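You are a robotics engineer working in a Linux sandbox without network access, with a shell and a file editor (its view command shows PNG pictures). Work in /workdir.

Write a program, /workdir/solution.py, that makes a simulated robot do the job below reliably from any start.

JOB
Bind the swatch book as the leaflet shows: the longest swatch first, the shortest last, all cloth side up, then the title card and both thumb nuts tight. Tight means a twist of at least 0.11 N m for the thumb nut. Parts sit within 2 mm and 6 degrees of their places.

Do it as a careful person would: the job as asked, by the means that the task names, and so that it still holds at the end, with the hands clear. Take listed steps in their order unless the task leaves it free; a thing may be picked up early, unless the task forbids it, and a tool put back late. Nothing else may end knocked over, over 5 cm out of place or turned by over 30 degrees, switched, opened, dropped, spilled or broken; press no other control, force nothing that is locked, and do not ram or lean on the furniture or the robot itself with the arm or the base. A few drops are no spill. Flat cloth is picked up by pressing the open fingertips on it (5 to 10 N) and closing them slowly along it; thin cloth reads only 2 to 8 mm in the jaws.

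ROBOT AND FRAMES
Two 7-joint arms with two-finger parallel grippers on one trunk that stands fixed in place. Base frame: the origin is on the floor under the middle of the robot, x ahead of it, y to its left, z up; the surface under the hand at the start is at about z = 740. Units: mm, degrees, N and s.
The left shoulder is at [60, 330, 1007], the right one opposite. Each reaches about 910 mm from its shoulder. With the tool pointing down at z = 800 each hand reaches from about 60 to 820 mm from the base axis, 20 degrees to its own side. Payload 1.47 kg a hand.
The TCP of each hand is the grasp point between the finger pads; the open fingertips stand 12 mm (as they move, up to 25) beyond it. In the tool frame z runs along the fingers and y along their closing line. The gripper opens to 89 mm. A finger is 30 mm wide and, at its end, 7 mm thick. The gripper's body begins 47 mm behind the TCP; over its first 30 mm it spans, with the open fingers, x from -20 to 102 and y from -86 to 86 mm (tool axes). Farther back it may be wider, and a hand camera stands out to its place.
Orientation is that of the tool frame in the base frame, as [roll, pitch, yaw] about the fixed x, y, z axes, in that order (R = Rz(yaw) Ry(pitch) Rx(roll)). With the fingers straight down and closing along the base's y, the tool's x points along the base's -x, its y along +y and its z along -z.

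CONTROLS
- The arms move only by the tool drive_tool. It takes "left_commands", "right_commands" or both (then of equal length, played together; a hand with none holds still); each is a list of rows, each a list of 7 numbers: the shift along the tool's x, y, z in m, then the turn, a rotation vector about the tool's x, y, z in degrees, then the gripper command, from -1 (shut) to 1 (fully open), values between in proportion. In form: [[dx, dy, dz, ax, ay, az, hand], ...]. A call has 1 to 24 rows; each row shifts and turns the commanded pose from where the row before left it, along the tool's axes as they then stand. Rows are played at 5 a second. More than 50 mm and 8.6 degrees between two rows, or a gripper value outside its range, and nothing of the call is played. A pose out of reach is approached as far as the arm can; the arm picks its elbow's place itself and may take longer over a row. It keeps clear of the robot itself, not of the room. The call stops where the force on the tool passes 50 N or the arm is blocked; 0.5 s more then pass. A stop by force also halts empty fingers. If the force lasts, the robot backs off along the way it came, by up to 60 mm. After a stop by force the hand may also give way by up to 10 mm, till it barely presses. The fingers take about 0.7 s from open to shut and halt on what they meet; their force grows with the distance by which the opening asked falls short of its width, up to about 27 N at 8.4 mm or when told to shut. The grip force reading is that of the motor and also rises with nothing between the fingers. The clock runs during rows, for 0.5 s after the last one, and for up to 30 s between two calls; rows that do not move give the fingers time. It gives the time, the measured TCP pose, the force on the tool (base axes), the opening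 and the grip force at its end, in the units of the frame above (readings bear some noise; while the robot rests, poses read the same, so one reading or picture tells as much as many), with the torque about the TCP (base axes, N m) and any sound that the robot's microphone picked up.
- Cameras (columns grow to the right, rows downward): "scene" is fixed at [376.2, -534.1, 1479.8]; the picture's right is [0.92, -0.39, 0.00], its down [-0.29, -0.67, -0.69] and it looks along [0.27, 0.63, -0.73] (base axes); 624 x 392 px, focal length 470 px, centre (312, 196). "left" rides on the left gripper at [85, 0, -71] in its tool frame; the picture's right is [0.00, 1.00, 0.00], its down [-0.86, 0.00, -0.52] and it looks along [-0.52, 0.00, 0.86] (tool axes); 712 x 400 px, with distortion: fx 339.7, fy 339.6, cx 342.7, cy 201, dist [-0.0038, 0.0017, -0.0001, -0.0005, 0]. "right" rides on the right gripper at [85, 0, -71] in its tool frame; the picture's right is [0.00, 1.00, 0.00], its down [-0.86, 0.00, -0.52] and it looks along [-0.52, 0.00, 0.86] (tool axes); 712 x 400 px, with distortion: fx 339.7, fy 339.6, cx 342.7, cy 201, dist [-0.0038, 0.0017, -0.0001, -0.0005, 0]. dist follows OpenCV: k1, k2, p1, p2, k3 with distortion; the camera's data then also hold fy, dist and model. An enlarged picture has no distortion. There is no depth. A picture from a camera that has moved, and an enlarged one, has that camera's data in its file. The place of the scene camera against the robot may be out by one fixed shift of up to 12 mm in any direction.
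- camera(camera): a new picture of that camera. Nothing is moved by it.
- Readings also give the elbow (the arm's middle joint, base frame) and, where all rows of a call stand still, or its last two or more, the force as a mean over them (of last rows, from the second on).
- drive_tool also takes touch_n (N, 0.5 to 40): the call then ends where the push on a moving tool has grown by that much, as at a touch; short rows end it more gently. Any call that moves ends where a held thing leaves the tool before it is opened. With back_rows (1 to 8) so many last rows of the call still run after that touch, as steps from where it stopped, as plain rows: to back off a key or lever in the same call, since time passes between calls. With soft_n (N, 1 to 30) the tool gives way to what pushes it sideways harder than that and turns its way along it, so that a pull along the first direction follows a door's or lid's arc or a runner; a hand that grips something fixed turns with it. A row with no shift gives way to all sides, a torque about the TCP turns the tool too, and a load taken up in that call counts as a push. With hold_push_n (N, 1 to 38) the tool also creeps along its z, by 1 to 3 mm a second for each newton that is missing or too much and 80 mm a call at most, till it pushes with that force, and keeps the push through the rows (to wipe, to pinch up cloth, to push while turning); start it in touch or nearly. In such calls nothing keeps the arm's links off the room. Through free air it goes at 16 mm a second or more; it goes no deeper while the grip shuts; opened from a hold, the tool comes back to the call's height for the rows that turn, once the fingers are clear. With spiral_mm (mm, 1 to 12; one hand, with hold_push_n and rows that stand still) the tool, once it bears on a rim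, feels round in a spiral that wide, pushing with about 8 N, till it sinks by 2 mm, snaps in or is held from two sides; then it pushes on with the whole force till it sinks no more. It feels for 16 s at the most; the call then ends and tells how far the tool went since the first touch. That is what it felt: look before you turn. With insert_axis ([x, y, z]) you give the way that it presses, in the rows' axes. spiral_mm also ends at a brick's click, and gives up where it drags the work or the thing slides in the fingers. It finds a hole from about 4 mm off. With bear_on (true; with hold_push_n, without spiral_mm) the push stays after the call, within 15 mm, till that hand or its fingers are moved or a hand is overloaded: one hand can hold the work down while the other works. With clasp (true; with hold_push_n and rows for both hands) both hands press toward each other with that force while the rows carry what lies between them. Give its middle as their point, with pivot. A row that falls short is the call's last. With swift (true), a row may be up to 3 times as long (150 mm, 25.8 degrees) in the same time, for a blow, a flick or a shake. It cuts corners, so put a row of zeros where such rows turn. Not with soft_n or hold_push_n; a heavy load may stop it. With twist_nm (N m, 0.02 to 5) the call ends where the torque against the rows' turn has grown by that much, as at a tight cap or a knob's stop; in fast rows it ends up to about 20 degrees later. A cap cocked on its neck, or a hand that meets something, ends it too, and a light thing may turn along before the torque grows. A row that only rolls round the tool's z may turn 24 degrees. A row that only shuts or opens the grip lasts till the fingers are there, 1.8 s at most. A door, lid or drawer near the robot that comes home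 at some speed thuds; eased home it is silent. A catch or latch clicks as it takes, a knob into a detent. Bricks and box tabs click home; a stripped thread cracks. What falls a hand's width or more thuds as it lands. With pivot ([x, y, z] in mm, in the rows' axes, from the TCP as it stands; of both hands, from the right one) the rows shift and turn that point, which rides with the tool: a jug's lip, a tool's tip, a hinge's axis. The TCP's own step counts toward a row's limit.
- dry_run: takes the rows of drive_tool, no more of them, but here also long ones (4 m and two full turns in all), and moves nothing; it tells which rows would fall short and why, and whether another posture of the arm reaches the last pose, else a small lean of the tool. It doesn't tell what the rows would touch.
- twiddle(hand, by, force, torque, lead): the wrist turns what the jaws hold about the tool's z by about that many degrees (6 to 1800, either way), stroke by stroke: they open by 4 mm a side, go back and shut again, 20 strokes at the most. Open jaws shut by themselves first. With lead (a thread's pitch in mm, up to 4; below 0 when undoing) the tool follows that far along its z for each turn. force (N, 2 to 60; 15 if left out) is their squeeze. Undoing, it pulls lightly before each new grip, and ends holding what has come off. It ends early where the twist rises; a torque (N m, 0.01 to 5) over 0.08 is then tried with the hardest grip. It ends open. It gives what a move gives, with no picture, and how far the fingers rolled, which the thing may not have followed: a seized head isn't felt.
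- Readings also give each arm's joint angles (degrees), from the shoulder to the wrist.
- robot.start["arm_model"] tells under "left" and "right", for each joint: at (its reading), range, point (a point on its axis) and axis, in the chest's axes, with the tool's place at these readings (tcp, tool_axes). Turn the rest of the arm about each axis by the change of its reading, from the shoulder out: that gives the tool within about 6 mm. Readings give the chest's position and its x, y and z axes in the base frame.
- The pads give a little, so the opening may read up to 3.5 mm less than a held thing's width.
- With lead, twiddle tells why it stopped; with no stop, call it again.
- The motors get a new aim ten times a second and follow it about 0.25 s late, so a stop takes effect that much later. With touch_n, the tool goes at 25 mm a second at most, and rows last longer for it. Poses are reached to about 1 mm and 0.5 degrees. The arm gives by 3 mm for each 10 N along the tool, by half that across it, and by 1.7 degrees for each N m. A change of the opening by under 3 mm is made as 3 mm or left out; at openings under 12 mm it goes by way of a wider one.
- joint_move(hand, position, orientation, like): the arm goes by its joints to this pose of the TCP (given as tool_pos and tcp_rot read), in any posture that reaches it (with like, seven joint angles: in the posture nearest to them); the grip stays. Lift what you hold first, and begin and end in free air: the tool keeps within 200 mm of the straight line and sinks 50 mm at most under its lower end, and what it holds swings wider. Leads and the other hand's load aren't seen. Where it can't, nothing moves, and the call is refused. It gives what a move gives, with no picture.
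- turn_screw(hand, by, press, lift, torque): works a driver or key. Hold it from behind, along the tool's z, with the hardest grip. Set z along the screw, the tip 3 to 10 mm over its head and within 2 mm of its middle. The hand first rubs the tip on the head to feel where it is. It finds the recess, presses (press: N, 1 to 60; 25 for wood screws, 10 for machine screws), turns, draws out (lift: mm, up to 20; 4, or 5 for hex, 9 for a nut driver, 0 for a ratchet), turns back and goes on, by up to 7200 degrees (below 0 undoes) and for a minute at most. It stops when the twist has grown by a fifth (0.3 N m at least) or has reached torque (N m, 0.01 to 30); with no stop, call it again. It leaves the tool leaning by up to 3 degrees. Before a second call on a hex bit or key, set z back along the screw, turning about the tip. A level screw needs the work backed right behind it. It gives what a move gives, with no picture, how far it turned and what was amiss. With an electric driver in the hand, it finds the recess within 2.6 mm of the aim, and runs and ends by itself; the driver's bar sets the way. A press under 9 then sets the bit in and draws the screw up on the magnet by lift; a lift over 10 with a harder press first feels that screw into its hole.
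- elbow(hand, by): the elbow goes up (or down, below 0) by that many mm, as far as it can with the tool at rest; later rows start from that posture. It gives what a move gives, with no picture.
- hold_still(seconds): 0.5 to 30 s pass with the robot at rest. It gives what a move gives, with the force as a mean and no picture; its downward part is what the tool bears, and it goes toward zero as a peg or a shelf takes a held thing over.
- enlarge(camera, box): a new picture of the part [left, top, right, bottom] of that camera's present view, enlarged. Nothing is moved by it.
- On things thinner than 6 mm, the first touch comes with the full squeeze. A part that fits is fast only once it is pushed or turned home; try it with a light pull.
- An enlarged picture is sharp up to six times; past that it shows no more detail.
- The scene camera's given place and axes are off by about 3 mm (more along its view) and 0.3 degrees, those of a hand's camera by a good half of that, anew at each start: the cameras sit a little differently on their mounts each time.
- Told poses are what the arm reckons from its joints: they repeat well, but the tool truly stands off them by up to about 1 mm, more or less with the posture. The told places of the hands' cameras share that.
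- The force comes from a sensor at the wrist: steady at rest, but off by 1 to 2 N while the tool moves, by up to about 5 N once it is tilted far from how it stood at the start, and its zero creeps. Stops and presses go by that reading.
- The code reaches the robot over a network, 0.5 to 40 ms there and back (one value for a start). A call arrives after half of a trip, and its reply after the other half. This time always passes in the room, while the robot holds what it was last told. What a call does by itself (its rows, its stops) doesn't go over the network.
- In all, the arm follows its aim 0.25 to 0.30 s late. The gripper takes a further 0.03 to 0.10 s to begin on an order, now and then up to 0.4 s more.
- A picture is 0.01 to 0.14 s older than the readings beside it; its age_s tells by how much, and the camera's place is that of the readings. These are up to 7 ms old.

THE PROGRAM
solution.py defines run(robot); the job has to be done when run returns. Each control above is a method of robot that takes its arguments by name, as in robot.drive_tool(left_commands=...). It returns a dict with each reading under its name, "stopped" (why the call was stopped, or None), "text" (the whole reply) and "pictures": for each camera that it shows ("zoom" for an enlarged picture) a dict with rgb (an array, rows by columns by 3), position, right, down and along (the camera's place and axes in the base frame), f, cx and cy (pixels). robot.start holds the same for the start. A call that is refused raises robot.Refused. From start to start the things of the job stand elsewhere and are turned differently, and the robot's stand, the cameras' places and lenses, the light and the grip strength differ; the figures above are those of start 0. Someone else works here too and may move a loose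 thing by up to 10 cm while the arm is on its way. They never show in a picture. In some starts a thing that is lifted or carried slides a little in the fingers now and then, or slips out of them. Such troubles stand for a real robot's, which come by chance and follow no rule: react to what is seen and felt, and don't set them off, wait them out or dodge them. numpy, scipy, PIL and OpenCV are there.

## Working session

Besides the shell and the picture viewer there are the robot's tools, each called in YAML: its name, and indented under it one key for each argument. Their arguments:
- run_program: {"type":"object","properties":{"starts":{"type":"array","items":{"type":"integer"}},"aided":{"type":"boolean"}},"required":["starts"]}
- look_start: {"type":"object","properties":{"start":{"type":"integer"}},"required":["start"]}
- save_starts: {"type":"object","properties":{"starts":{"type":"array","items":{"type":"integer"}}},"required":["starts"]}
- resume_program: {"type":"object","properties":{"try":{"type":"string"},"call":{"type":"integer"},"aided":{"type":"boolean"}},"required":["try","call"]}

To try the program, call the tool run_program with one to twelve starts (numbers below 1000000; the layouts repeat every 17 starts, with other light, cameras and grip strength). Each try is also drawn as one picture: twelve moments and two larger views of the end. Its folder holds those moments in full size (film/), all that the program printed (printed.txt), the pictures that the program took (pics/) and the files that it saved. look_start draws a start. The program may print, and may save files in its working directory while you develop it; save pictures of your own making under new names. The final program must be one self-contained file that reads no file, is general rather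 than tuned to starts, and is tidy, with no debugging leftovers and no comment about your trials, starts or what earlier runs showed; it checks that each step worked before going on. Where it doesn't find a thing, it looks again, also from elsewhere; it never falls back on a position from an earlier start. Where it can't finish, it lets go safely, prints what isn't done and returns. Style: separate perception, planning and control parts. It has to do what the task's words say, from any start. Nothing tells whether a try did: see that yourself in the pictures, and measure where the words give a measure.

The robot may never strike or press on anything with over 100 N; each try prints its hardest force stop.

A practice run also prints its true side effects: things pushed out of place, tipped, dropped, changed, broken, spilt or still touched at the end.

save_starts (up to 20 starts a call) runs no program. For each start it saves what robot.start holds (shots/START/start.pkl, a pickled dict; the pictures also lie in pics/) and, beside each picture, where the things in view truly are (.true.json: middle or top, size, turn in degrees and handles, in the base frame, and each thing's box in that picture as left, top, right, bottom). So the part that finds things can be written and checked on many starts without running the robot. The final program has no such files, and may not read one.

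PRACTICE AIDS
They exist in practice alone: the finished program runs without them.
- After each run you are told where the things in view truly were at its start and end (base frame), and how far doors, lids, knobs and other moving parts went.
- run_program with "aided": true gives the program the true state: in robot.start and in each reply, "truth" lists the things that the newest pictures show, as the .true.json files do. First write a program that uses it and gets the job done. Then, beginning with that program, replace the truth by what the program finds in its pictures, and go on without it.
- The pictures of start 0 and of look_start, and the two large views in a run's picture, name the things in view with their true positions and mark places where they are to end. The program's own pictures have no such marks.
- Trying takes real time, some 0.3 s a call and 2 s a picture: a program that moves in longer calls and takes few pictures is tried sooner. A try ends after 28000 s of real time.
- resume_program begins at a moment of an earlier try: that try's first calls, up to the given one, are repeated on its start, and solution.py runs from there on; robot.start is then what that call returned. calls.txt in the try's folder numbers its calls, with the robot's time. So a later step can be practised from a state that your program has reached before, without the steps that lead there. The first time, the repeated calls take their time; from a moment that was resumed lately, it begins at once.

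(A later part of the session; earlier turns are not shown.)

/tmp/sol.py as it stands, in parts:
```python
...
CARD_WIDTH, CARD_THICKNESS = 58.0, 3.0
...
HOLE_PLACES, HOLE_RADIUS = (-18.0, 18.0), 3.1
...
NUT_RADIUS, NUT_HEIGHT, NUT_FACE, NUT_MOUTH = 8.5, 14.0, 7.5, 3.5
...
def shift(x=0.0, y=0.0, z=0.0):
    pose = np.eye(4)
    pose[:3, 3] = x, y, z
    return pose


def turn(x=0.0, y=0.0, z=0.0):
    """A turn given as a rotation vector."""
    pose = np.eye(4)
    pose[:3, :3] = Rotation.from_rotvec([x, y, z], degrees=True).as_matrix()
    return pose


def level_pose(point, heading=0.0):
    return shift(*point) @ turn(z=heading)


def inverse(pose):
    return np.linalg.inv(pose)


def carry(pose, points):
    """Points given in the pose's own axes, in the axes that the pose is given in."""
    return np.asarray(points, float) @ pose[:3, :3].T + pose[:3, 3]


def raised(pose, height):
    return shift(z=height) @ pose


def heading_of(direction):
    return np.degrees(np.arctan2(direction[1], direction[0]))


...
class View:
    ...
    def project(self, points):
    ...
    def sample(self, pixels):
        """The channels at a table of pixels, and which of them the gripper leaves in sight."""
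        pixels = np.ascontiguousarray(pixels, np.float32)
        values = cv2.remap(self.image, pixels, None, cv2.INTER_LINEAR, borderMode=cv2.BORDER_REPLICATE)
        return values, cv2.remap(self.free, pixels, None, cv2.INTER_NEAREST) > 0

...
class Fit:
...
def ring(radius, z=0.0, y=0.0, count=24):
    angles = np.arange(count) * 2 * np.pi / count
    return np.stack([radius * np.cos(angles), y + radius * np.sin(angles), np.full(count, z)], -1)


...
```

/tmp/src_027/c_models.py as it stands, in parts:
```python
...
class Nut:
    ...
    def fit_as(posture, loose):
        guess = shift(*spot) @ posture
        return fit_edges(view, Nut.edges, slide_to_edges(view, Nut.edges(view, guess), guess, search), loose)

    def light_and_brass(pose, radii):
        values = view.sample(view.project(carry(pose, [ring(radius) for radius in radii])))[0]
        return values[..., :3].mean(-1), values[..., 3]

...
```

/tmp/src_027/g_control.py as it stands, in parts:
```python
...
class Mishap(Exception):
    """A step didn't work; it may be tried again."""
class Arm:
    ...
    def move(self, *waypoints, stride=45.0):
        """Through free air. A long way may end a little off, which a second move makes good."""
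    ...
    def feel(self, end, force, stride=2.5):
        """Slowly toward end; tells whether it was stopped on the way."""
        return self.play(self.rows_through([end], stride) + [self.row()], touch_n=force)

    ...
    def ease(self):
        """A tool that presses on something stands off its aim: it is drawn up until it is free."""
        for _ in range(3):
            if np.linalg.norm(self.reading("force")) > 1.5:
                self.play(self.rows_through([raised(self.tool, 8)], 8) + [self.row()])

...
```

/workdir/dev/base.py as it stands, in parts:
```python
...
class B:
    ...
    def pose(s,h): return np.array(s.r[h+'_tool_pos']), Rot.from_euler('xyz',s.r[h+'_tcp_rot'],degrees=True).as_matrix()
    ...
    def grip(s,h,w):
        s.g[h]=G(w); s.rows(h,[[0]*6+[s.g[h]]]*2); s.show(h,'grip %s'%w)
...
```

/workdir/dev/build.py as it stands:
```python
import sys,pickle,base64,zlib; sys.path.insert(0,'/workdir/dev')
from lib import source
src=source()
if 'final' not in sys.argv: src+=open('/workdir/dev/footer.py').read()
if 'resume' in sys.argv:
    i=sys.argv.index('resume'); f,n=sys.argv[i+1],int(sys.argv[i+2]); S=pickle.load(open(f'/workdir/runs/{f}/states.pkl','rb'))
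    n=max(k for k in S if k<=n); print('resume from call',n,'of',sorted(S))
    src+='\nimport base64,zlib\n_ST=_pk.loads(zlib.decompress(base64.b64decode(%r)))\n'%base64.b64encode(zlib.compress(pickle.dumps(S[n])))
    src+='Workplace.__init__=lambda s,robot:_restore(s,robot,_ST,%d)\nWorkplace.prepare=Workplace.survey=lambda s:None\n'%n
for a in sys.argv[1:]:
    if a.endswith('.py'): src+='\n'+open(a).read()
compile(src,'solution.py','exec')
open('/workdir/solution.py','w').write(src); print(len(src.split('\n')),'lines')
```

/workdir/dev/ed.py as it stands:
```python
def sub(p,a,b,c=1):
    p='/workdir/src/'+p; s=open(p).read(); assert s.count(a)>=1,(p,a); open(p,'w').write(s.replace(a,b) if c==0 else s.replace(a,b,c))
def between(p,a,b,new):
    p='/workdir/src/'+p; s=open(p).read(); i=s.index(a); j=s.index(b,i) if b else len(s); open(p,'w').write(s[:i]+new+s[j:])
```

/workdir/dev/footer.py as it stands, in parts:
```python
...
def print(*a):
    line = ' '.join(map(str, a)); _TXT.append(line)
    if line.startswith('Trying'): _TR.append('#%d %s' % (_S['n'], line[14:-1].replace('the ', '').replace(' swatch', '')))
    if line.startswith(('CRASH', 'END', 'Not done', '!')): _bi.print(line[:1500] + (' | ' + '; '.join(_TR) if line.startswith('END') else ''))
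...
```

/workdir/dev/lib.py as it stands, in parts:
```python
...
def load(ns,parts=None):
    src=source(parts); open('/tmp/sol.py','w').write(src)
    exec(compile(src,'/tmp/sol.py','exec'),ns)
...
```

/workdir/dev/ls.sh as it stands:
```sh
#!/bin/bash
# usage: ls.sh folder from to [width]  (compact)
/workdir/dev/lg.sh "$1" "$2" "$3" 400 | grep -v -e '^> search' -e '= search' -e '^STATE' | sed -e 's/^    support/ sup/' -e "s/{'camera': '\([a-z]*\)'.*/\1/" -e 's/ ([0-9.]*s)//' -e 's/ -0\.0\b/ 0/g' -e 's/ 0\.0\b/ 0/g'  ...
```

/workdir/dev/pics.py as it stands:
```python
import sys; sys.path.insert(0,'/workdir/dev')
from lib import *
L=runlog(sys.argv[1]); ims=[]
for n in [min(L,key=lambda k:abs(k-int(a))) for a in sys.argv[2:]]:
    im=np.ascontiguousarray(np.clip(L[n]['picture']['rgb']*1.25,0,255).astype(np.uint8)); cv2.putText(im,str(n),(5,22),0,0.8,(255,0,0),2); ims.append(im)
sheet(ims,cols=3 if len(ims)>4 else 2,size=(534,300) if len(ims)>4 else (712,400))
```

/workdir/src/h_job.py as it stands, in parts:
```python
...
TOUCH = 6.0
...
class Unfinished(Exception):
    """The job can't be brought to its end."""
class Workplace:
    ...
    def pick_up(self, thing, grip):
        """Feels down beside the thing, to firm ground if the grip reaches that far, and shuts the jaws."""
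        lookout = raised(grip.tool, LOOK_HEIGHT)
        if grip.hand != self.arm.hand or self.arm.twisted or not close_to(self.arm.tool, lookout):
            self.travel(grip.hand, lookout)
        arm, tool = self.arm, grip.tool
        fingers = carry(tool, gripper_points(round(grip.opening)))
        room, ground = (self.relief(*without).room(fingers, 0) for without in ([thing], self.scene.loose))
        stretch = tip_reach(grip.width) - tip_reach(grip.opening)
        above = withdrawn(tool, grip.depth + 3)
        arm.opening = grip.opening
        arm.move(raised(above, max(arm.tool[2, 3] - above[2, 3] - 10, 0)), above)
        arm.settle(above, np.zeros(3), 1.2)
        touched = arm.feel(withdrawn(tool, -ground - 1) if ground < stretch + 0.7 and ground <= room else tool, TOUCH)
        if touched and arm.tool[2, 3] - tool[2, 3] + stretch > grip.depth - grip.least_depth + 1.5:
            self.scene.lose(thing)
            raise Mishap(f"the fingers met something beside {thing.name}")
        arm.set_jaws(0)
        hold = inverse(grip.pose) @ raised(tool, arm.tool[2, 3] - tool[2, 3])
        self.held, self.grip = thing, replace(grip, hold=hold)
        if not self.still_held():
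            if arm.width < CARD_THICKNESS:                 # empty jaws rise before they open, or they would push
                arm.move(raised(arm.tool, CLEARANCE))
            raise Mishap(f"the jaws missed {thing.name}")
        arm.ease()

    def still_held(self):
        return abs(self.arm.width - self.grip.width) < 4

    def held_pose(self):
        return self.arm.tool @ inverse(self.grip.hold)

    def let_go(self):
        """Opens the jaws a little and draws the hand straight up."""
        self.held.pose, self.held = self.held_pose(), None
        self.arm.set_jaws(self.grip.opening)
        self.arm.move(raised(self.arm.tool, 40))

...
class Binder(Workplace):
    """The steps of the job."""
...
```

```bash
cd /workdir && python - <<'E'
import pickle,numpy as np
R=pickle.load(open('/tmp/bore.pkl','rb'))
rows=[]
for r in R:
    v=r['vals']; g=v[...,0]-v[...,2]/2
    b,f=np.median(g,axis=1)
    rows.append((r['tilt']<45,b/f,r['sup'],r['d'],r['f'],r['n']))
for up in (True,False):
    a=np.array([x[1] for x in rows if x[0]==up]); s=np.array([x[2] for x in rows if x[0]==up])
    print(up,len(a),np.percentile(a,[0,1,5,50,95,99,100]).round(2),np.percentile(s,[0,1,5,50,95,100]).round(2))
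print(sorted([x for x in rows if x[0]],key=lambda x:x[2])[:8])
E
```

```text
True 504 [0.02 0.03 0.04 0.19 0.43 0.68 0.72] [0.43 0.54 0.64 0.79 0.95 1.  ]
False 68 [0.07 0.07 0.22 1.37 1.84 1.95 2.08] [0.26 0.3  0.36 0.48 0.85 0.89]
[(True, np.float32(0.08822985), np.float64(0.42857142857142855), np.float64(177.92875399552364), '028_start11', 302), (True, np.float32(0.7227077), np.float64(0.49404761904761907), np.float64(185.242642384412), '028_start11', 397), (True, np.float32(0.641003), np.float64(0.5178571428571429), np.float64(185.36591603333903), '028_start11', 403), (True, np.float32(0.691696), np.float64(0.5238095238095238), np.float64(185.68076569958737), '028_start11', 415), (True, np.float32(0.10238389), np.float64(0.5357142857142857), np.float64(166.55566443512396), '028_start11', 407), (True, np.float32(0.04370731), np.float64(0.5416666666666666), np.float64(164.04140274234558), '028_start11', 383), (True, np.float32(0.684136), np.float64(0.5476190476190477), np.float64(185.90179652203014), '028_start11', 439), (True, np.float32(0.18901724), np.float64(0.5535714285714286), np.float64(185.7946108188777), '025_start9', 307)]
```

```bash
cd /workdir && python - <<'E'
import pickle,numpy as np
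R=pickle.load(open('/tmp/bore.pkl','rb'))
rows=[]
for r in R:
    v=r['vals']; g=v[...,0]-v[...,2]/2
    b,f=np.median(g,axis=1)
    rows.append((r['tilt']<45 or r['tilt']>135,round(float(b/f),2),round(r['sup'],2),round(r['d']),r['f'],r['n'],r['tilt']))
for up in (True,False):
    a=np.array([x[1] for x in rows if x[0]==up]); s=np.array([x[2] for x in rows if x[0]==up])
    print(up,len(a),np.percentile(a,[0,1,5,50,95,99,100]).round(2),np.percentile(s,[0,1,5,50,95,100]).round(2))
print(sorted([x for x in rows if not x[0]],key=lambda x:x[1])[:8])
E
python - <<'E'
import sys; sys.path.insert(0,'/workdir/dev')
from ed import *
between('c_models.py','    def light_and_brass(pose, radii):','    fits = [fit_as(turn(z=heading)','''    def on_rings(pose, radii):
        return view.sample(view.project(carry(pose, [ring(radius) for radius in radii])))[0]

    def shines(pose):
        values = on_rings(level_pose(pose[:3, 3]), (2, 4, 5.5))
        light, brass = values[..., :3].mean(-1), values[..., 3]
        return np.percentile(light, 85) > 1.45 * np.percentile(light, 15) and np.percentile(brass, 20) > 0.2

    standing = fit_as(np.eye(4), (3, 3, 1, 1, 1, 1))
    red, _, blue, _ = np.moveaxis(on_rings(raised(standing.pose, NUT_HEIGHT / 2), (1, 5.5)), -1, 0)
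    bore, face = np.median(red - blue / 2, axis=1)         # in shade, brass is dark too, but stays warm
    if standing.support > 0.4 and bore < 0.8 * face:
        return Fit(standing.pose, standing.support + 0.25)
''')
E
cd /workdir && python dev/t_findnut.py 028_start11 026_start13 028_start3 2>&1 | cut -c1-200 | head -40
```

```text
True 509 [0.02 0.03 0.04 0.19 0.44 0.68 0.72] [0.43 0.54 0.64 0.8  0.95 1.  ]
False 63 [0.43 0.66 0.92 1.4  1.84 1.96 2.08] [0.26 0.3  0.36 0.48 0.62 0.74]
[(False, 0.43, np.float64(0.42), 310, '028_start3', 474, 90), (False, 0.8, np.float64(0.36), 179, '028_start3', 700, 90), (False, 0.9, np.float64(0.74), 172, '028_start3', 514, 90), (False, 0.92, np.float64(0.63), 175, '025_start6', 602, 90), (False, 0.94, np.float64(0.6), 171, '025_start5', 335, 90), (False, 0.96, np.float64(0.26), 163, '025_start6', 600, 90), (False, 0.99, np.float64(0.57), 172, '025_start13', 320, 90), (False, 1.0, np.float64(0.48), 308, '025_start6', 598, 90)]
real up 86 [0.68 0.79 0.9  1.07 1.14 1.18 1.25] 86
real lying 44 [0.6  0.65 0.69 0.75 0.83 0.9  0.92] 44
phantom up 1 [0.79 0.79 0.79 0.79 0.79 0.79 0.79] 1
phantom lying 4 [0.51 0.51 0.52 0.53 0.56 0.61 0.63] 1
err [1.02 2.05 3.16]
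('028_start11', 381, 'missed', 0, True, np.float64(276.0143430767346), array([664., 167., 790.]))
('028_start11', 387, 'missed', 0, True, np.float64(277.3818800160776), array([664., 167., 790.]))
('028_start11', 393, 'missed', 0, True, np.float64(277.16366416666676), array([664., 167., 790.]))
('028_start11', 399, 'missed', 0, True, np.float64(277.0397790581814), array([664., 167., 790.]))
('028_start11', 405, 'missed', 0, True, np.float64(277.16397983393813), array([664., 167., 790.]))
('028_start11', 411, 'missed', 0, True, np.float64(276.89566961786505), array([664., 167., 790.]))
('028_start11', 417, 'missed', 0, True, np.float64(275.78460629249383), array([664., 167., 790.]))
('028_start11', 423, 'missed', 0, True, np.float64(275.8572220128528), array([664., 167., 790.]))
('028_start11', 429, 'missed', 0, True, np.float64(277.05830970222934), array([664., 167., 790.]))
('028_start11', 435, 'missed', 0, True, np.float64(275.75049757957277), array([664., 167., 790.]))
('028_start11', 441, 'missed', 0, True, np.float64(274.89328325389533), array([664., 167., 790.]))
('026_start13', 324, 'missed', 0, True, np.float64(370.4081896715935), array([ 584., -323.,  747.]))
('026_start13', 240, 'phantom', np.float64(0.7857142857142857), np.True_, 99, array([564.13, 164.73, 773.8 ]))
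('028_start3', 593, 'phantom', np.float64(0.6250000000000001), np.False_, 99, array([ 519.3 , -188.75,  757.4 ]))
('028_start3', 623, 'phantom', np.float64(0.5347222222222222), np.False_, 99, array([ 519.85, -188.36,  757.8 ]))
('028_start3', 581, 'phantom', np.float64(0.5273972602739726), np.False_, 99, array([ 522.03, -186.7 ,  759.6 ]))
('028_start11', 111, 'phantom', np.float64(0.505952380952381), np.False_, 99, array([505.18, -26.44, 762.6 ]))
```

```bash
cd /workdir && python - <<'E'
import sys; sys.path.insert(0,'/workdir/dev')
from ed import *
sub('h_job.py','''            raise Mishap(f"the jaws missed {thing.name}")
        arm.ease()
''','''            raise Mishap(f"the jaws missed {thing.name}")
        if isinstance(thing, Card):
            self.unhook()
        arm.ease()

    def unhook(self):
        """A held card that hangs on a post would jam if lifted aslant: it is levelled as it is drawn off."""
        book, pose = self.scene.book, self.held_pose()
        for hole, post in product(HOLE_PLACES, repeat=2):
            x, y, z = carry(inverse(book) @ pose, (0, hole, 0))
            if np.hypot(x, y - post) < 5 and z < CARD_THICKNESS:
                free = level_pose(carry(book, (0, post, 2 * CARD_THICKNESS)), heading_of(pose[:3, 0])) @ shift(y=-hole)
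                return self.arm.move(free @ self.grip.hold, stride=5)
''')
E
grep -n "FORCED\|Trying\|Not done" runs/028_start4/printed.txt | cut -c1-160 | head -30; python - <<'E'
import pickle
print(sorted(pickle.load(open('/workdir/runs/028_start4/states.pkl','rb'))))
E
cat dev/lq.sh; cat dev/footer.py
```

```text
1:Not done, because the fingers met something beside the 182 mm swatch. Left to do: bind the 182 mm swatch, bind the 166 mm swatch, bind the 150 mm swatch, bind
[24, 37, 55, 68, 83, 107, 121, 138, 144, 154, 165, 175, 184, 193]
#!/bin/bash
# very compact log: folder from to
/workdir/dev/ls.sh "$1" "$2" "$3" 400 | grep -v -e '^> recover' -e '^> let_go' -e 'find_book' -e '^   #[0-9]* [a-z]* [0-9]* t.*w 88' -e '^> confirm' -e '= take_or_shift' -e '^> thread' -e '^FORCED' -e '^ *$' | sed -e 's/^> take_or_shift \([A-Za-z]*([0-9]*\).*/> take \1/' -e 's/^> pick_up [A-Za-z]*([0-9]* *<[^>]*>)/> pick/' -e 's/ t[0-9]*\.[0-9] / /' -e 's/^   #/#/' -e 's/(left hand): the force.*//' -e 's/(right hand): the force.*//' -e "s/{'touch_n': \([0-9]*\).0}/feel\1/" -e 's/ left / L /' -e 's/ right / R /' -e 's/= locate <[^>]*>/= loc/' -e 's/\.\([0-9]\)[0-9]\([ |]\)/.\1\2/g' -e 's/, / /g' | awk '/^#[0-9]+ (camera|enlarge)/{printf "%s pic ",$1; next}{print}' | cut -c1-${4:-150}


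# ---------------- development logging ----------------
import pickle as _pk, time as _tm, traceback as _tb, functools as _ft
np.set_printoptions(precision=2, suppress=True, linewidth=250)
import builtins as _bi
_TXT = []; _TR = []
def print(*a):
    line = ' '.join(map(str, a)); _TXT.append(line)
    if line.startswith('Trying'): _TR.append('#%d %s' % (_S['n'], line[14:-1].replace('the ', '').replace(' swatch', '')))
    if line.startswith(('CRASH', 'END', 'Not done', '!')): _bi.print(line[:1500] + (' | ' + '; '.join(_TR) if line.startswith('END') else ''))
_LOG = []; _S = {'n': 0, 'truth': {}, 'b': None}
def _fmt(v):
    if isinstance(v, np.ndarray) and v.shape == (4, 4):
        return '<%s|%s>' % (' '.join('%.2f' % a for a in v[:3, 3]), ' '.join('%.1f' % a for a in Rotation.from_matrix(v[:3, :3]).as_euler('xyz', degrees=True)))
    if isinstance(v, Card): return 'Card(%s %s)' % (None if v.length is None else round(float(v.length)), _fmt(v.pose) if v.pose is not None else None)
    if isinstance(v, Nut): return 'Nut(%s L%.2f)' % (_fmt(v.pose), v.likeness)
    if isinstance(v, Grip): return 'Grip(%s tool%s d%.1f o%.0f c%.1f goal%s)' % (v.hand, _fmt(v.tool), v.depth, v.opening, v.cost, _fmt(v.goal))
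    if isinstance(v, Slide): return 'Slide(%s %s o%.0f way%s c%.1f %s)' % (v.hand, 'press' if v.presses else 'push', v.opening, v.way.round(), v.cost, _fmt(v.tool))
    if isinstance(v, Fit): return 'Fit(%s %.2f)' % (_fmt(v.pose), v.support)
    if isinstance(v, (float, np.floating)): return '%.2f' % v
    if isinstance(v, (bool, np.bool_, int, str, type(None))): return str(v)
    if isinstance(v, (list, tuple)) and len(v) < 13: return '[' + ', '.join(_fmt(a) for a in v) + ']'
    return '.'
class _Robot:
    def __init__(s, r): s._r = r; s.start = r.start; s.Refused = r.Refused
    def __getattr__(s, name):
        f = getattr(s._r, name)
        def call(**kw):
            r = f(**kw); _S['n'] += 1
            h = kw.get('hand') or kw.get('camera') or ('left' if 'left_commands' in kw else 'right')
            for t in r.get('truth') or []: _S['truth'][t['name']] = t
            opts = {k: v for k, v in kw.items() if not k.endswith('commands')}
            extra = [l for l in r['text'].split('\n') if l.strip() and not l.startswith(('left_', 'right_', 'chest', 'time_s', 'left joints', 'right joints', 'truth', 'stopped', 'picture'))] if name not in ('camera', 'enlarge') else ''
            if name in ('camera', 'enlarge'): print('   #%d' % _S['n'], name, kw)
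            else: print('   #%d %s %s %s t%s' % (_S['n'], name, h, opts or len(kw.get(h + '_commands', [])), r.get('time_s')), r.get(h + '_tool_pos'), r.get(h + '_tcp_rot'), 'F', r.get(h + '_force'), 'w', r.get(h + '_width'), 'q6', (r.get(h + '_joint angles') or [0] * 7)[5:], (r.get('stopped') or ''), extra or '')
            if name in ('camera', 'enlarge'):
                p = dict(list(r['pictures'].values())[0]); p['jpg'] = cv2.imencode('.png', np.asarray(p.pop('rgb')))[1]
                b = _S['b']
                _LOG.append((_S['n'], h, p, {k: v for k, v in b.arms[h].readings.items() if k not in ('pictures', 'text', 'arm_model')}, b.arms[h].camera_place, r.get('truth')))
            return r
        return call
def _trace(owner, name, show_args=True):
    f = owner[name] if isinstance(owner, dict) else getattr(owner, name)
    @_ft.wraps(f)
    def g(*a, **k):
        t = _tm.process_time()
        if not isinstance(owner, dict): print('>', name, ' '.join(_fmt(x) for x in a[1:]))
        r = f(*a, **k)
        if r is not None or isinstance(owner, dict): print('  =', name, ' '.join(x for x in map(_fmt, a) if x != '.') if isinstance(owner, dict) and show_args else '', '->', _fmt(r), '(%.1fs)' % (_tm.process_time() - t))
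        return r
    if isinstance(owner, dict): owner[name] = g
    else: setattr(owner, name, g)
for _n in ('locate', 'choose_slide', 'find_book', 'find_leaflet', 'find_swatches', 'find_title', 'find_nuts'): _trace(globals(), _n)
for _c in (Workplace, Binder):
    for _n in ('survey', 'confirm', 'pick_up', 'let_go', 'put_down', 'recover', 'bind', 'thread', 'close', 'set_on_post', 'search', 'slide', 'square', 'press_home', 'sight_nut', 'reach_for_nut', 'take_or_shift'):
        if _n in vars(_c): _trace(_c, _n)
_settled = Scene.settled_card
def _st(s, v, c):
    r = _settled(s, v, c); print('  = settled', _fmt(r) if r is not c.pose else 'AS SEEN'); return r
Scene.settled_card = _st
_fit = fit_edges
def fit_edges(*a, **k):
    r = _fit(*a, **k); _S.setdefault('fits', []).append(r); return r
_locate = locate
def locate(*a, **k):
    _S['fits'] = []; r = _locate(*a, **k); print('    support %.2f' % max([f.support for f in _S['fits'] if r is None or f.pose is r])); return r
_init = Workplace.__init__
def _i(s, *a): _init(s, *a); _S['b'] = s
Workplace.__init__ = _i
_survey = Workplace.survey
def _sv(s):
    _survey(s)
    print('SCENE table %.2f' % s.scene.table, _fmt(s.scene.book), _fmt(s.scene.leaflet))
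    for t in s.scene.cards + s.scene.nuts: print('SCENE', _fmt(t))
Workplace.survey = _sv
_run = run
def run(robot):
    try: _run(_Robot(robot))
    except Exception: print('CRASH', _tb.format_exc())
    _pk.dump(_LOG, open('log.pkl', 'wb'))
    open('log.txt', 'w').write('\n'.join(_TXT) + '\n')
    print('END', _S['n'], 'calls')
import copy as _cp
_STATES = {}
def _plain(o):
    if isinstance(o, (Card, Nut)): return (type(o).__name__, _cp.deepcopy(vars(o)))
    return [_plain(a) for a in o] if isinstance(o, list) else _cp.deepcopy(o)
def _rich(o):
    if isinstance(o, tuple) and len(o) == 2 and o[0] in ('Card', 'Nut'): return globals()[o[0]](**o[1])
    return [_rich(a) for a in o] if isinstance(o, list) else o
def _light(r): return {k: v for k, v in r.items() if k not in ('pictures', 'text', 'truth')}
def _snapshot(b):
    _STATES[_S['n']] = dict(scene={k: _plain(v) for k, v in vars(b.scene).items()}, hand=b.arm.hand,
        arms={h: {k: (_light(v) if k == 'readings' else {a: c for a, c in v.items() if a != 'rgb'} if k == 'lens' else _cp.deepcopy(v)) for k, v in vars(a).items() if k != 'robot'} for h, a in b.arms.items()})
    print('STATE', _S['n'])
def _restore(b, robot, st, n):
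    b.scene = Scene(); vars(b.scene).update({k: _rich(v) for k, v in st['scene'].items()})
    b.arms = {h: Arm.__new__(Arm) for h in HANDS}
    for h, a in b.arms.items(): vars(a).update(st['arms'][h]); a.robot = robot
    b.arm = b.arms[st['hand']]; b.held = b.grip = None; b.slides = []; _S['b'] = b; _S['n'] = n
_persist = Binder.persist
def _ps(s, *a): _snapshot(s); return _persist(s, *a)
Binder.persist = _ps
_run2 = run
def run(robot):
    _run2(robot); _pk.dump(_STATES, open('states.pkl', 'wb'))
_tos = Binder.take_or_shift
def _ts(s, *a): _snapshot(s); return _tos(s, *a)
Binder.take_or_shift = _ts
_settled_nut = Scene.settled_nut
def _stn(s, v, c):
    r = _settled_nut(s, v, c); print('  = settled', _fmt(r)); return r
Scene.settled_nut = _stn
_fit_nut = fit_nut
def fit_nut(view, spot, search):
    r = _fit_nut(view, spot, search)
    if search > 6: print('  = fit_nut', _fmt(r))
    return r
```

```bash
cd /workdir && dev/lq.sh 028_start4 120 170 150 | head -80
```

```text
#121 pic   = loc 5 -> None sup 0.62
  = loc 2 -> <664.7 184.5 790.7|0.0 0 -0.1> sup 0.62
> bind Card(182 <668.9 474.3 760.2|0.0 0 -1.0>)
> take Card(182
#123 pic   = loc 9 -> <670.1 473.6 759.9|0.8 -1.1 -1.8> sup 1.00
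  = settled <670.2 473.6 760.2|0.0 0 -1.8>
> pick Grip(left tool<636.9 474.7 774.1|180.0 -6.0 -1.8> d9.0 o72 c0.4 goal<648.6 184.3 790.7|0.0 0 0>)
#124 L 3 [637.1 474.6 785.5] [-179.9 -6.0 -1.8] F [-0.2 0.4 0.1] w 72.0  
#125 L feel6 [636.8 474.5 774.9] [-179.9 -6.0 -1.7] F [0.2 0.4 0.4] w 72.0  
#126 L 2 [636.7 474.4 775.0] [-179.9 -6.0 -1.8] F [0.1 0.3 0.6] w 57.9  
#127 L 13 [603.3 184.4 818.2] [179.9 -6.1 0] F [-0.1 0.5 0.2] w 57.9  
#128 pic   = loc 8 -> <636.5 184.1 803.0|-0.0 -0.4 -0.2> sup 0.90
  = loc 5 -> None sup 0.11
Trying again: the posts don't show.
> put_down <668.9 474.3 760.2|0.0 0 -1.0>
#129 L 12 [634.8 475.0 788.2] [179.9 -5.9 -0.9] F [0.2 -0.1 0] w 57.9  
#130 L feel3 [635.9 475.4 785.1] [180.0 -5.9 -0.9] F [0.2 -0.1 0.2] w 57.9 STOP row 4 
#131 L 2 [636.0 475.3 785.2] [180.0 -5.9 -0.9] F [-0.2 0.1 0.3] w 71.5  
#132 L 2 [635.5 475.2 825.4] [180.0 -6.0 -0.9] F [-0.1 0.3 0.2] w 72.0  
#134 pic   = loc 5 -> None sup 0.67
  = loc 2 -> None sup 0.27
#136 pic   = loc 5 -> <666.3 141.1 790.9|0.0 0 -0.7> sup 0.76
#138 pic   = loc 9 -> None sup 0.25
> bind Card(182 <674.8 431.1 760.4|0.0 0 -1.7>)
> take Card(182
#140 pic   = loc 9 -> None sup 0.52
Trying again: the 182 mm swatch is no longer where it was.
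#142 pic   = loc 5 -> None sup 0.68
  = loc 2 -> <666.5 140.1 790.8|-0.0 0 -0.6> sup 0.67
> bind Card(182 <674.8 431.1 760.4|0.0 0 -1.7>)
#144 pic > take Card(182
#146 pic   = loc 9 -> <670.7 474.1 757.3|9.7 -1.2 -0.6> sup 0.98
  = settled <671.2 474.1 758.7|12.5 0 -0.4>
> pick Grip(left tool<500.2 475.4 771.0|-180.0 0 -0.4> d3.0 o63 c15.8 goal<674.8 431.1 760.4|0.0 0 -1.7>)
#148 L 3 [500.7 475.5 777.2] [179.7 0 -0.4] F [0.4 1.0 2.4] w 62.7  
#149 L feel6 [500.4 475.0 777.1] [179.4 -0.1 -0.5] F [-0.5 1.0 2.1] w 62.7 STOP row 3 
Trying again: the fingers met something beside the 182 mm swatch.
#152 pic   = loc 5 -> None sup 0.68
  = loc 2 -> <666.2 140.1 790.8|-0.0 0 -0.6> sup 0.67
> bind Card(182 <671.2 474.1 758.7|12.5 0 -0.4>)
#154 pic > take Card(182
#156 pic   = loc 9 -> <671.2 474.1 757.4|9.8 -0.9 -0.6> sup 0.98
  = settled <671.6 474.1 758.7|12.5 0 -0.4>
> pick Grip(left tool<500.6 475.3 771.0|-180.0 0 -0.4> d3.0 o63 c15.8 goal<674.8 431.1 760.4|0.0 0 -1.7>)
#158 L 3 [500.9 476.9 777.6] [-179.7 -0.2 -0.1] F [0.2 0.8 3.0] w 62.7  
#159 L 2 [500.9 474.6 777.2] [179.8 0 -0.6] F [0.6 1.0 2.3] w 62.7  
#160 L feel6 [500.7 474.4 777.1] [179.5 -0.1 -0.7] F [-0.7 1.3 2.2] w 62.7 STOP row 3 
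Trying again: the fingers met something beside the 182 mm swatch.
#163 pic   = loc 5 -> None sup 0.66
  = loc 2 -> <666.3 140.2 790.6|0.0 0 -0.6> sup 0.67
> bind Card(182 <671.6 474.1 758.7|12.5 0 -0.4>)
#165 pic > take Card(182
#167 pic   = loc 9 -> <670.7 474.1 757.1|9.6 -0.6 -0.5> sup 0.97
  = settled <671.3 474.1 758.7|12.5 0 -0.4>
> pick Grip(left tool<500.3 475.3 771.0|-180.0 0 -0.4> d3.0 o63 c15.8 goal<674.8 431.1 760.4|0.0 0 -1.7>)
#169 L 3 [500.8 475.0 777.6] [-180.0 0.2 -0.6] F [0.3 0.2 1.3] w 62.7  
#170 L feel6 [500.4 475.3 777.4] [179.7 0.1 -0.6] F [-0.8 0.7 1.7] w 62.7 STOP row 3 
Trying again: the fingers met something beside the 182 mm swatch.
```

```bash
cd /workdir && dev/lq.sh 028_start4 83 121 150 | head -60
```

```text
#83 pic > take Card(182
#85 pic   = loc 9 -> <659.2 411.8 759.1|-10.1 1.6 -3.3> sup 0.98
  = settled <659.0 411.8 757.7|-8.5 -0.4 -3.0>
> pick Grip(left tool<609.7 415.4 774.6|176.5 -6.4 -2.6> d3.1 o66 c12.5 goal<648.9 184.5 790.7|0.0 0 0>)
#86 L 3 [609.5 415.4 780.7] [176.5 -6.7 -2.7] F [-0.1 0.3 0.2] w 65.9  
#87 L feel6 [610.2 415.4 772.6] [176.4 -6.1 -2.6] F [-0.6 0 1.2] w 65.9  
#88 L 2 [610.6 417.1 774.3] [176.5 -6.1 -2.2] F [0.4 2.2 3.5] w 57.9  
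#89 L 2 [610.0 416.0 779.4] [176.4 -5.9 -2.3] F [-0.6 0.2 0] w 57.9  
#90 L 12 [585.7 182.7 819.3] [-174.8 -6.2 -0.8] F [-0.3 0.5 -0.2] w 57.9  
#91 pic   = loc 8 -> <634.5 185.3 803.4|-2.0 -1.2 0.8> sup 0.97
  = loc 5 -> <663.6 184.3 790.7|-0.0 0 0> sup 0.93
#92 L 2 [615.8 181.8 819.3] [-172.9 -5.1 -1.5] F [0.0 0.4 -0.1] w 57.9  
#93 L 2 [614.9 182.3 815.5] [-172.6 -4.7 -2.0] F [0.0 0.2 0] w 57.9  
#94 L 2 [615.1 181.2 814.3] [-172.9 -5.1 -2.0] F [-0.2 0.4 0.2] w 57.9  
#95 L 2 [615.8 182.0 814.4] [-172.9 -5.1 -1.5] F [-0.1 0.5 0.1] w 57.9  
#96 L 2 [614.6 181.4 814.2] [-173.1 -4.4 -2.0] F [0.0 0.3 -0.1] w 57.9  
#97 L 2 [615.4 181.4 815.1] [-172.8 -5.3 -1.8] F [0.0 0.2 -0.1] w 57.9  
#98 L feel12 [616.2 177.0 810.0] [-171.8 -5.1 -3.0] F [0.3 0.9 8.3] w 18.9 STOP row 6 (left hand): the held thing left the tool
Trying again: the 182 mm swatch slipped out of the jaws.
#99 L 2 [616.2 176.9 810.3] [-171.8 -5.2 -3.2] F [-0.1 0.3 0.1] w 65.6  
#100 L 2 [614.4 178.5 843.8] [-172.6 -4.7 -2.1] F [0.0 0.3 0.1] w 65.6  
#101 L 2 [616.1 176.4 850.6] [-171.8 -5.4 -3.3] F [-0.2 0.3 0] w 65.6  
#103 pic   = loc 5 -> None sup 0.75
  = loc 2 -> <665.2 184.6 790.6|0.0 -0.1 -0.1> sup 0.75
> bind Card(182 <664.7 178.9 793.4|1.0 -0.2 -1.2>)
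#105 pic   = loc 3 -> None sup 0.35
#107 pic > take Card(182
#109 pic   = loc 9 -> <660.6 187.0 786.4|-21.9 -7.4 -10.4> sup 0.98
  = settled AS SEEN
> pick Grip(left tool<629.7 195.6 791.8|163.1 -7.4 -10.4> d9.0 o72 c1.2 goal<648.6 184.3 790.7|0.0 0 0>)
#110 L 3 [630.2 198.4 803.2] [163.3 -7.4 -10.4] F [-0.1 0.1 0.3] w 71.5  
#111 L feel6 [629.9 196.0 792.8] [163.3 -7.4 -10.4] F [-0.1 0.1 0.4] w 71.5  
#112 L 2 [630.2 196.2 793.2] [163.4 -7.5 -10.4] F [-0.1 0 2.6] w 57.9  
#113 L 2 [629.8 196.1 799.8] [163.2 -7.4 -10.4] F [0.0 0.1 -0.6] w 57.9  
#114 L 7 [604.8 183.1 815.1] [-175.1 0.1 0] F [-0.1 0.3 -0.6] w 57.9  
#115 pic   = loc 8 -> <635.0 184.1 803.0|0.5 -0.6 -0.4> sup 0.83
  = loc 5 -> None sup 0.27
Trying again: the posts don't show.
> put_down <668.9 474.3 760.2|0.0 0 -1.0>
#116 L 13 [638.3 473.7 788.7] [-175.0 -0.1 -0.9] F [-0.2 0.3 0] w 57.6  
#117 L feel3 [638.6 473.5 787.1] [-175.0 0.5 -0.9] F [-0.3 0.5 0.2] w 57.6 STOP row 3 
#118 L 2 [638.5 473.5 787.1] [-175.2 0 -0.8] F [0.1 0.4 0.3] w 72.0  
#119 L 2 [638.6 473.2 828.0] [-175.2 0 -0.9] F [0.0 0.2 0.2] w 72.0  
#121 pic   = loc 5 -> None sup 0.62
  = loc 2 -> <664.7 184.5 790.7|0.0 0 -0.1> sup 0.62
> bind Card(182 <668.9 474.3 760.2|0.0 0 -1.0>)
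> take Card(182
```

```bash
cd /workdir && python dev/build.py resume 028_start4 107
```

```text
resume from call 107 of [24, 37, 55, 68, 83, 107, 121, 138, 144, 154, 165, 175, 184, 193]
2090 lines
```

resume_program:
  try: "028_start4"
  call: 107
  aided: true

```text
start 4: the program ran to its end; ended at 443 s after 201 calls; force stops 0; side effects: none; picture: runs/029_start4/film.png
truly, at the start (base frame, mm): red swatch middle [584.0, -18.0, 758.0], turned -88.0 degrees; green swatch middle [592.0, 476.0, 758.0], turned -91.0 degrees; cream swatch middle [590.0, 294.0, 758.0], turned -89.0 degrees; blue swatch middle [578.0, -197.0, 758.0], turned -88.0 degrees; yellow swatch middle [576.0, 75.0, 758.0], turned -91.0 degrees; purple swatch middle [574.0, 564.0, 758.0], turned -89.0 degrees; teal swatch middle [572.0, -107.0, 758.0], turned -88.0 degrees; orange swatch middle [525.0, 385.0, 758.0], turned -91.0 degrees; pink swatch middle [663.0, 384.0, 758.0], turned -89.0 degrees; title card middle [712.0, 74.0, 758.0], turned -90.0 degrees; thumb nut middle [653.0, -118.0, 756.0], turned 166.0 degrees; thumb nut middle [667.0, -293.0, 747.0], turned 70.0 degrees; book back middle [578.0, 184.0, 770.0], turned -90.0 degrees; swatch work board middle [609.0, 184.0, 748.0], turned -90.0 degrees; swatch book leaflet middle [873.0, 170.0, 873.0], turned -90.0 degrees
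truly, at the end (base frame, mm): red swatch middle [562.0, 169.0, 758.0], turned -90.0 degrees; green swatch middle [602.0, 476.0, 756.0], turned -87.0 degrees; cream swatch middle [590.0, 254.0, 758.0], turned -87.0 degrees; blue swatch middle [576.0, -242.0, 758.0], turned -89.0 degrees; yellow swatch middle [576.0, 31.0, 758.0], turned -91.0 degrees; purple swatch middle [581.0, 513.0, 759.0], turned -92.0 degrees; teal swatch middle [571.0, -151.0, 758.0], turned -89.0 degrees; orange swatch middle [526.0, 341.0, 758.0], turned -93.0 degrees; pink swatch middle [664.0, 336.0, 758.0], turned -90.0 degrees; title card middle [712.0, 29.0, 758.0], turned -90.0 degrees; thumb nut middle [652.0, -163.0, 756.0], turned 166.0 degrees; thumb nut middle [665.0, -303.0, 747.0], turned 52.0 degrees
Not done, because the fingers met something beside the 182 mm swatch. Left to do: bind the 182 mm swatch, bind the 166 mm swatch, bind the 150 mm swatch, bind the 134 mm swatch, bind the 118 mm swatch, bind the 102 mm swatch, bind the 86 mm swatch, bind the 70 mm swatch, bind the title card, make the right nut tight, make the left nut tight.
END 308 calls | #116 posts don't show; #129 posts don't show; #148 fingers met something beside 182 mm; #165 fingers met something beside 182 mm; #182 fingers met something beside 182 mm; #198 fingers met something beside 182 mm; #224 fingers met something beside 182 mm; #241 fingers met something beside 182 mm; #258 fingers met something beside 182 mm; #274 fingers met something beside 182 mm; #290 fingers met something beside 182 mm; #306 fingers met something beside 182 mm
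```

```bash
cd /workdir && dev/lq.sh 029_start4 107 140 170 | head -50; sed -n 105,125p runs/029_start4/calls.txt | cut -c1-200
```

```text
#109 pic   = loc 9 -> <660.6 187.1 786.5|-21.9 -7.5 -10.4> sup 0.98
  = settled AS SEEN
> pick Grip(left tool<629.7 195.7 791.8|163.1 -7.5 -10.4> d9.0 o72 c1.2 goal<648.6 184.3 790.7|0.0 0 0>)
#110 L 3 [630.1 199.0 803.3] [163.0 -7.2 -10.6] F [0.0 0.2 0.3] w 71.5  
#111 L feel6 [630.3 194.8 791.7] [163.3 -7.9 -10.6] F [0.0 0.1 0.3] w 71.5  
#112 L 2 [630.2 194.9 792.0] [163.4 -7.9 -10.6] F [-0.5 0.1 0.7] w 57.9  
#113 L 5 [629.6 190.1 807.6] [-175.4 0 -10.3] F [0.3 0.2 1.9] w 57.9  
#114 L 2 [629.2 189.4 813.9] [-175.3 0.2 -10.3] F [0.0 0.2 -0.7] w 57.9  
#115 L 5 [605.1 183.6 813.7] [-175.0 0.3 -0.3] F [0.1 0.2 -0.3] w 57.9  
#116 pic   = loc 8 -> <634.8 184.5 802.7|0.9 -0.2 -0.5> sup 0.83
  = loc 5 -> None sup 0.23
Trying again: the posts don't show.
> put_down <668.9 474.3 760.2|0.0 0 -1.0>
#117 L 13 [637.9 474.4 790.6] [-175.1 -0.3 -0.8] F [0.1 0.2 -0.1] w 57.9  
#118 L feel3 [637.5 474.2 789.0] [-175.1 0 -0.8] F [-0.1 0.4 0.1] w 57.9 STOP row 3 
#119 L 2 [637.4 474.2 789.0] [-175.1 0 -0.8] F [0.3 0.7 0.2] w 71.5  
#120 L 2 [637.1 473.7 829.5] [-175.0 -0.4 -0.8] F [-0.3 0.4 0.1] w 71.5  
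#122 pic   = loc 5 -> None sup 0.59
  = loc 2 -> <665.2 184.3 790.3|0.0 0 0> sup 0.62
> bind Card(182 <668.9 474.3 760.2|0.0 0 -1.0>)
> take Card(182
#124 pic   = loc 9 -> <669.1 475.9 760.1|0.5 -1.3 -1.1> sup 1.00
  = settled <669.1 475.9 760.2|0.0 0 -1.1>
> pick Grip(left tool<635.8 476.5 774.1|180.0 -6.0 -1.1> d9.0 o72 c0.4 goal<648.6 184.3 790.7|0.0 0 0>)
#125 L 3 [635.7 475.9 785.9] [-179.9 -5.8 -1.0] F [-0.1 0.2 0.2] w 72.3  
#126 L feel6 [635.8 476.5 774.4] [-179.7 -6.5 -1.0] F [0.1 0.1 0.2] w 72.3  
#127 L 2 [635.7 476.6 774.5] [-179.8 -6.5 -1.0] F [0.2 0.2 0.3] w 57.9  
#128 L 13 [601.2 184.3 817.3] [180.0 -5.7 -0.3] F [0.1 0.3 0.3] w 57.9  
#129 pic   = loc 8 -> <634.1 184.0 802.6|0.5 0.1 -0.4> sup 0.89
  = loc 5 -> None sup 0.13
Trying again: the posts don't show.
> put_down <668.9 474.3 760.2|0.0 0 -1.0>
#130 L 12 [636.7 475.2 789.5] [-179.9 -5.5 -0.6] F [0.0 -1.0 3.1] w 57.9  
#131 L feel3 [635.8 475.3 783.8] [179.8 -5.8 -0.7] F [-0.3 -0.2 0.5] w 57.9 STOP row 5 
#132 L 2 [635.9 475.3 783.8] [179.8 -5.9 -1.2] F [-0.2 0.4 0.2] w 71.5  
#133 L 2 [635.5 475.2 824.8] [179.9 -6.5 -1.3] F [-0.2 0.4 0.3] w 72.0  
#135 pic   = loc 5 -> None sup 0.59
  = loc 2 -> None sup 0.25
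#137 pic   = loc 5 -> None sup 0.61
  = loc 2 -> None sup 0.10
#139 pic   = loc 5 -> None sup 0.56
  = loc 2 -> None sup 0.29
105 156.6 s enlarge
106 158.6 s drive_tool
107 158.6 s camera
108 160.1 s drive_tool
109 160.1 s camera
110 162.3 s drive_tool
111 164.1 s drive_tool
112 165.8 s drive_tool
113 167.3 s drive_tool
114 168.3 s drive_tool
115 169.9 s drive_tool
116 169.9 s enlarge
117 173.6 s drive_tool
118 174.7 s drive_tool
119 175.9 s drive_tool
120 177.0 s drive_tool
121 179.8 s drive_tool
122 179.9 s camera
123 183.1 s drive_tool
124 183.1 s camera
125 185.1 s drive_tool
```

```bash
cd /workdir && python dev/pics.py 029_start4 109 116 122 129
```

```text
(no output)
```

View /workdir/pics/m.png

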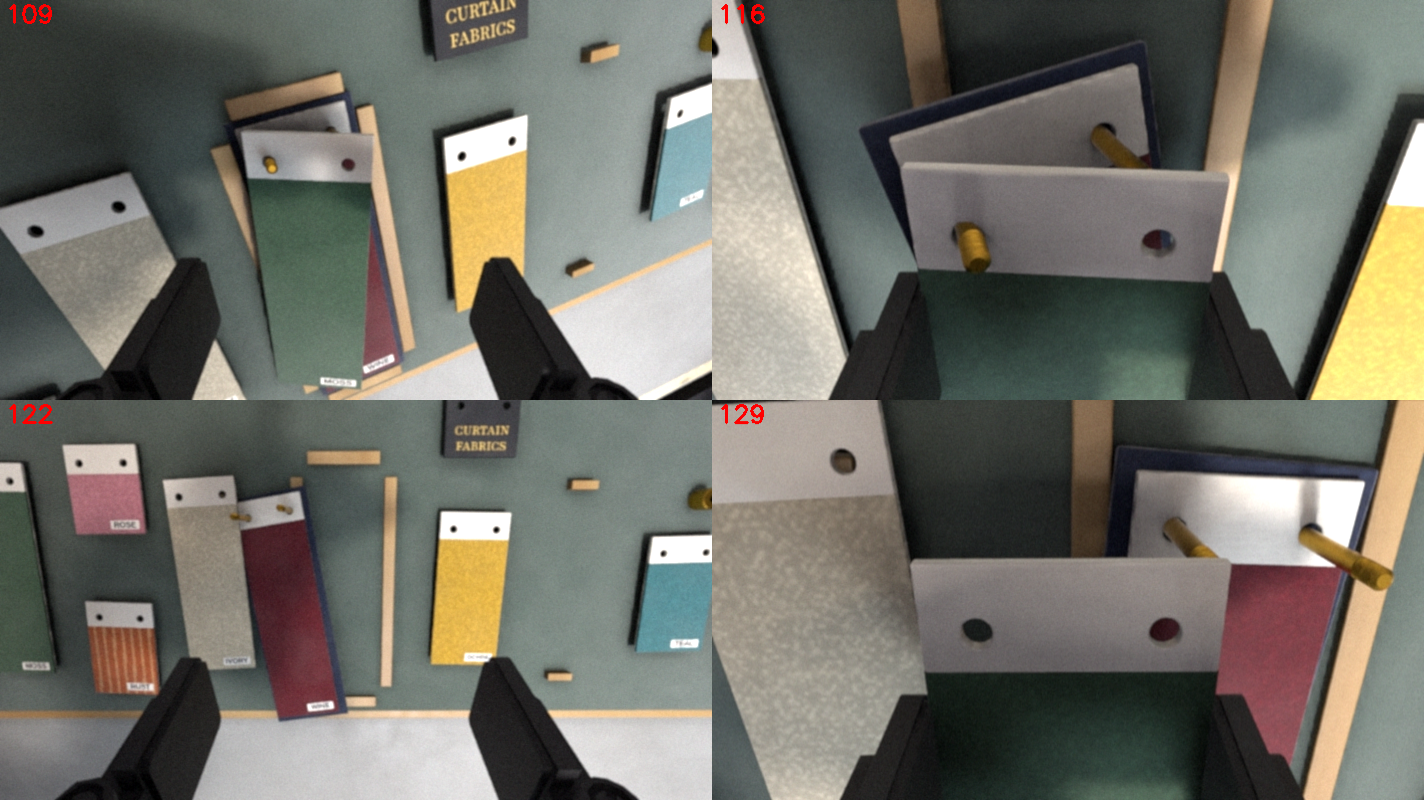

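```bash
cd /workdir && python - <<'E'
import sys; sys.path.insert(0,'/workdir/dev')
from ed import *
between('h_job.py','    def unhook(self):','    def still_held(self):','''    def unhook(self):
        """A card that hangs aslant on a post is wedged on it: it is levelled against the other post's tip,
        and only then drawn off."""
        book, pose = self.scene.book, self.held_pose()
        for hole, post in product(HOLE_PLACES, repeat=2):
            x, y, z = carry(inverse(book) @ pose, (0, hole, 0))
            if np.hypot(x, y - post) < 5 and z < CARD_THICKNESS:
                level = level_pose(carry(book, (0, post, 0)), heading_of(pose[:3, 0])) @ shift(y=-hole)
                self.arm.feel(level @ self.grip.hold, TOUCH)
                self.arm.feel(raised(level, 3 * CARD_THICKNESS) @ self.grip.hold, TOUCH)

''')
E
cat > dev/x_stop.py <<'E'
# practice harness: ends after the card at hand
_bind = Binder.bind
def _b(s, card):
    _bind(s, card); raise Unfinished('harness stop')
Binder.bind = _b
TRIES = 2
E
python dev/build.py resume 028_start4 107 dev/x_stop.py
```

```text
resume from call 107 of [24, 37, 55, 68, 83, 107, 121, 138, 144, 154, 165, 175, 184, 193]
2099 lines
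```

resume_program:
  try: "028_start4"
  call: 107
  aided: true

```text
start 4: the program ran to its end; ended at 203 s after 28 calls; force stops 0; side effects: none; picture: runs/030_start4/film.png
truly, at the start (base frame, mm): red swatch middle [584.0, -18.0, 758.0], turned -88.0 degrees; green swatch middle [592.0, 476.0, 758.0], turned -91.0 degrees; cream swatch middle [590.0, 294.0, 758.0], turned -89.0 degrees; blue swatch middle [578.0, -197.0, 758.0], turned -88.0 degrees; yellow swatch middle [576.0, 75.0, 758.0], turned -91.0 degrees; purple swatch middle [574.0, 564.0, 758.0], turned -89.0 degrees; teal swatch middle [572.0, -107.0, 758.0], turned -88.0 degrees; orange swatch middle [525.0, 385.0, 758.0], turned -91.0 degrees; pink swatch middle [663.0, 384.0, 758.0], turned -89.0 degrees; title card middle [712.0, 74.0, 758.0], turned -90.0 degrees; thumb nut middle [653.0, -118.0, 756.0], turned 166.0 degrees; thumb nut middle [667.0, -293.0, 747.0], turned 70.0 degrees; book back middle [578.0, 184.0, 770.0], turned -90.0 degrees; swatch work board middle [609.0, 184.0, 748.0], turned -90.0 degrees; swatch book leaflet middle [873.0, 170.0, 873.0], turned -90.0 degrees
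truly, at the end (base frame, mm): red swatch middle [565.0, 176.0, 758.0], turned -95.0 degrees; green swatch middle [591.0, 476.0, 756.0], turned -90.0 degrees; cream swatch middle [592.0, 255.0, 758.0], turned -87.0 degrees; blue swatch middle [577.0, -241.0, 758.0], turned -89.0 degrees; yellow swatch middle [577.0, 31.0, 758.0], turned -91.0 degrees; purple swatch middle [581.0, 520.0, 760.0], turned -95.0 degrees; teal swatch middle [572.0, -150.0, 758.0], turned -89.0 degrees; orange swatch middle [541.0, 358.0, 757.0], turned -129.0 degrees; pink swatch middle [665.0, 336.0, 758.0], turned -90.0 degrees; title card middle [713.0, 29.0, 758.0], turned -90.0 degrees; thumb nut middle [653.0, -162.0, 756.0], turned 166.0 degrees; thumb nut middle [666.0, -300.0, 747.0], turned 48.0 degrees
Not done, because the posts don't show. Left to do: bind the 182 mm swatch, bind the 166 mm swatch, bind the 150 mm swatch, bind the 134 mm swatch, bind the 118 mm swatch, bind the 102 mm swatch, bind the 86 mm swatch, bind the 70 mm swatch, bind the title card, make the right nut tight, make the left nut tight.
END 135 calls | #116 posts don't show; #129 posts don't show
```

```bash
cd /workdir && dev/lq.sh 030_start4 107 120 170 | head -20; python dev/pics.py 030_start4 116 122
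```

```text
#109 pic   = loc 9 -> <660.7 187.1 786.0|-21.9 -7.4 -10.4> sup 0.98
  = settled AS SEEN
> pick Grip(left tool<629.8 195.7 791.4|163.1 -7.4 -10.4> d9.0 o72 c1.2 goal<648.6 184.3 790.7|0.0 0 0>)
#110 L 3 [629.7 198.9 803.7] [163.1 -7.5 -10.4] F [-0.3 0 -0.2] w 71.5  
#111 L feel6 [631.0 195.2 791.0] [163.2 -7.4 -10.4] F [-0.1 0.2 0.4] w 71.5  
#112 L 2 [631.0 195.3 791.4] [163.4 -7.5 -10.4] F [-0.3 0.1 0.5] w 57.9  
#113 L feel6 [630.9 189.8 800.0] [174.7 -4.1 -11.0] F [0.3 -0.1 0.7] w 57.9 STOP row 5 
#114 L feel6 [630.3 189.0 809.2] [-175.1 0.3 -10.3] F [0.0 0.3 -0.9] w 57.9  
#115 L 5 [604.7 183.5 813.8] [-174.9 0 -0.5] F [-0.2 0 -0.3] w 57.9  
#116 pic   = loc 8 -> <634.1 184.2 803.9|0.5 -0.7 -0.6> sup 0.80
  = loc 5 -> None sup 0.28
Trying again: the posts don't show.
> put_down <668.9 474.3 760.2|0.0 0 -1.0>
#117 L 13 [636.6 474.5 788.8] [-174.9 0 -0.8] F [0.1 0.5 0.4] w 57.9  
#118 L feel3 [636.4 474.5 788.1] [-174.9 0.2 -0.8] F [-0.4 0.3 1.7] w 57.9 STOP row 3 
#119 L 2 [636.3 474.5 788.1] [-174.9 0.2 -0.8] F [-0.1 0.4 0] w 71.5  
#120 L 2 [636.6 475.0 828.7] [-174.9 0.1 -0.8] F [0.3 0.3 0.3] w 71.5  
```

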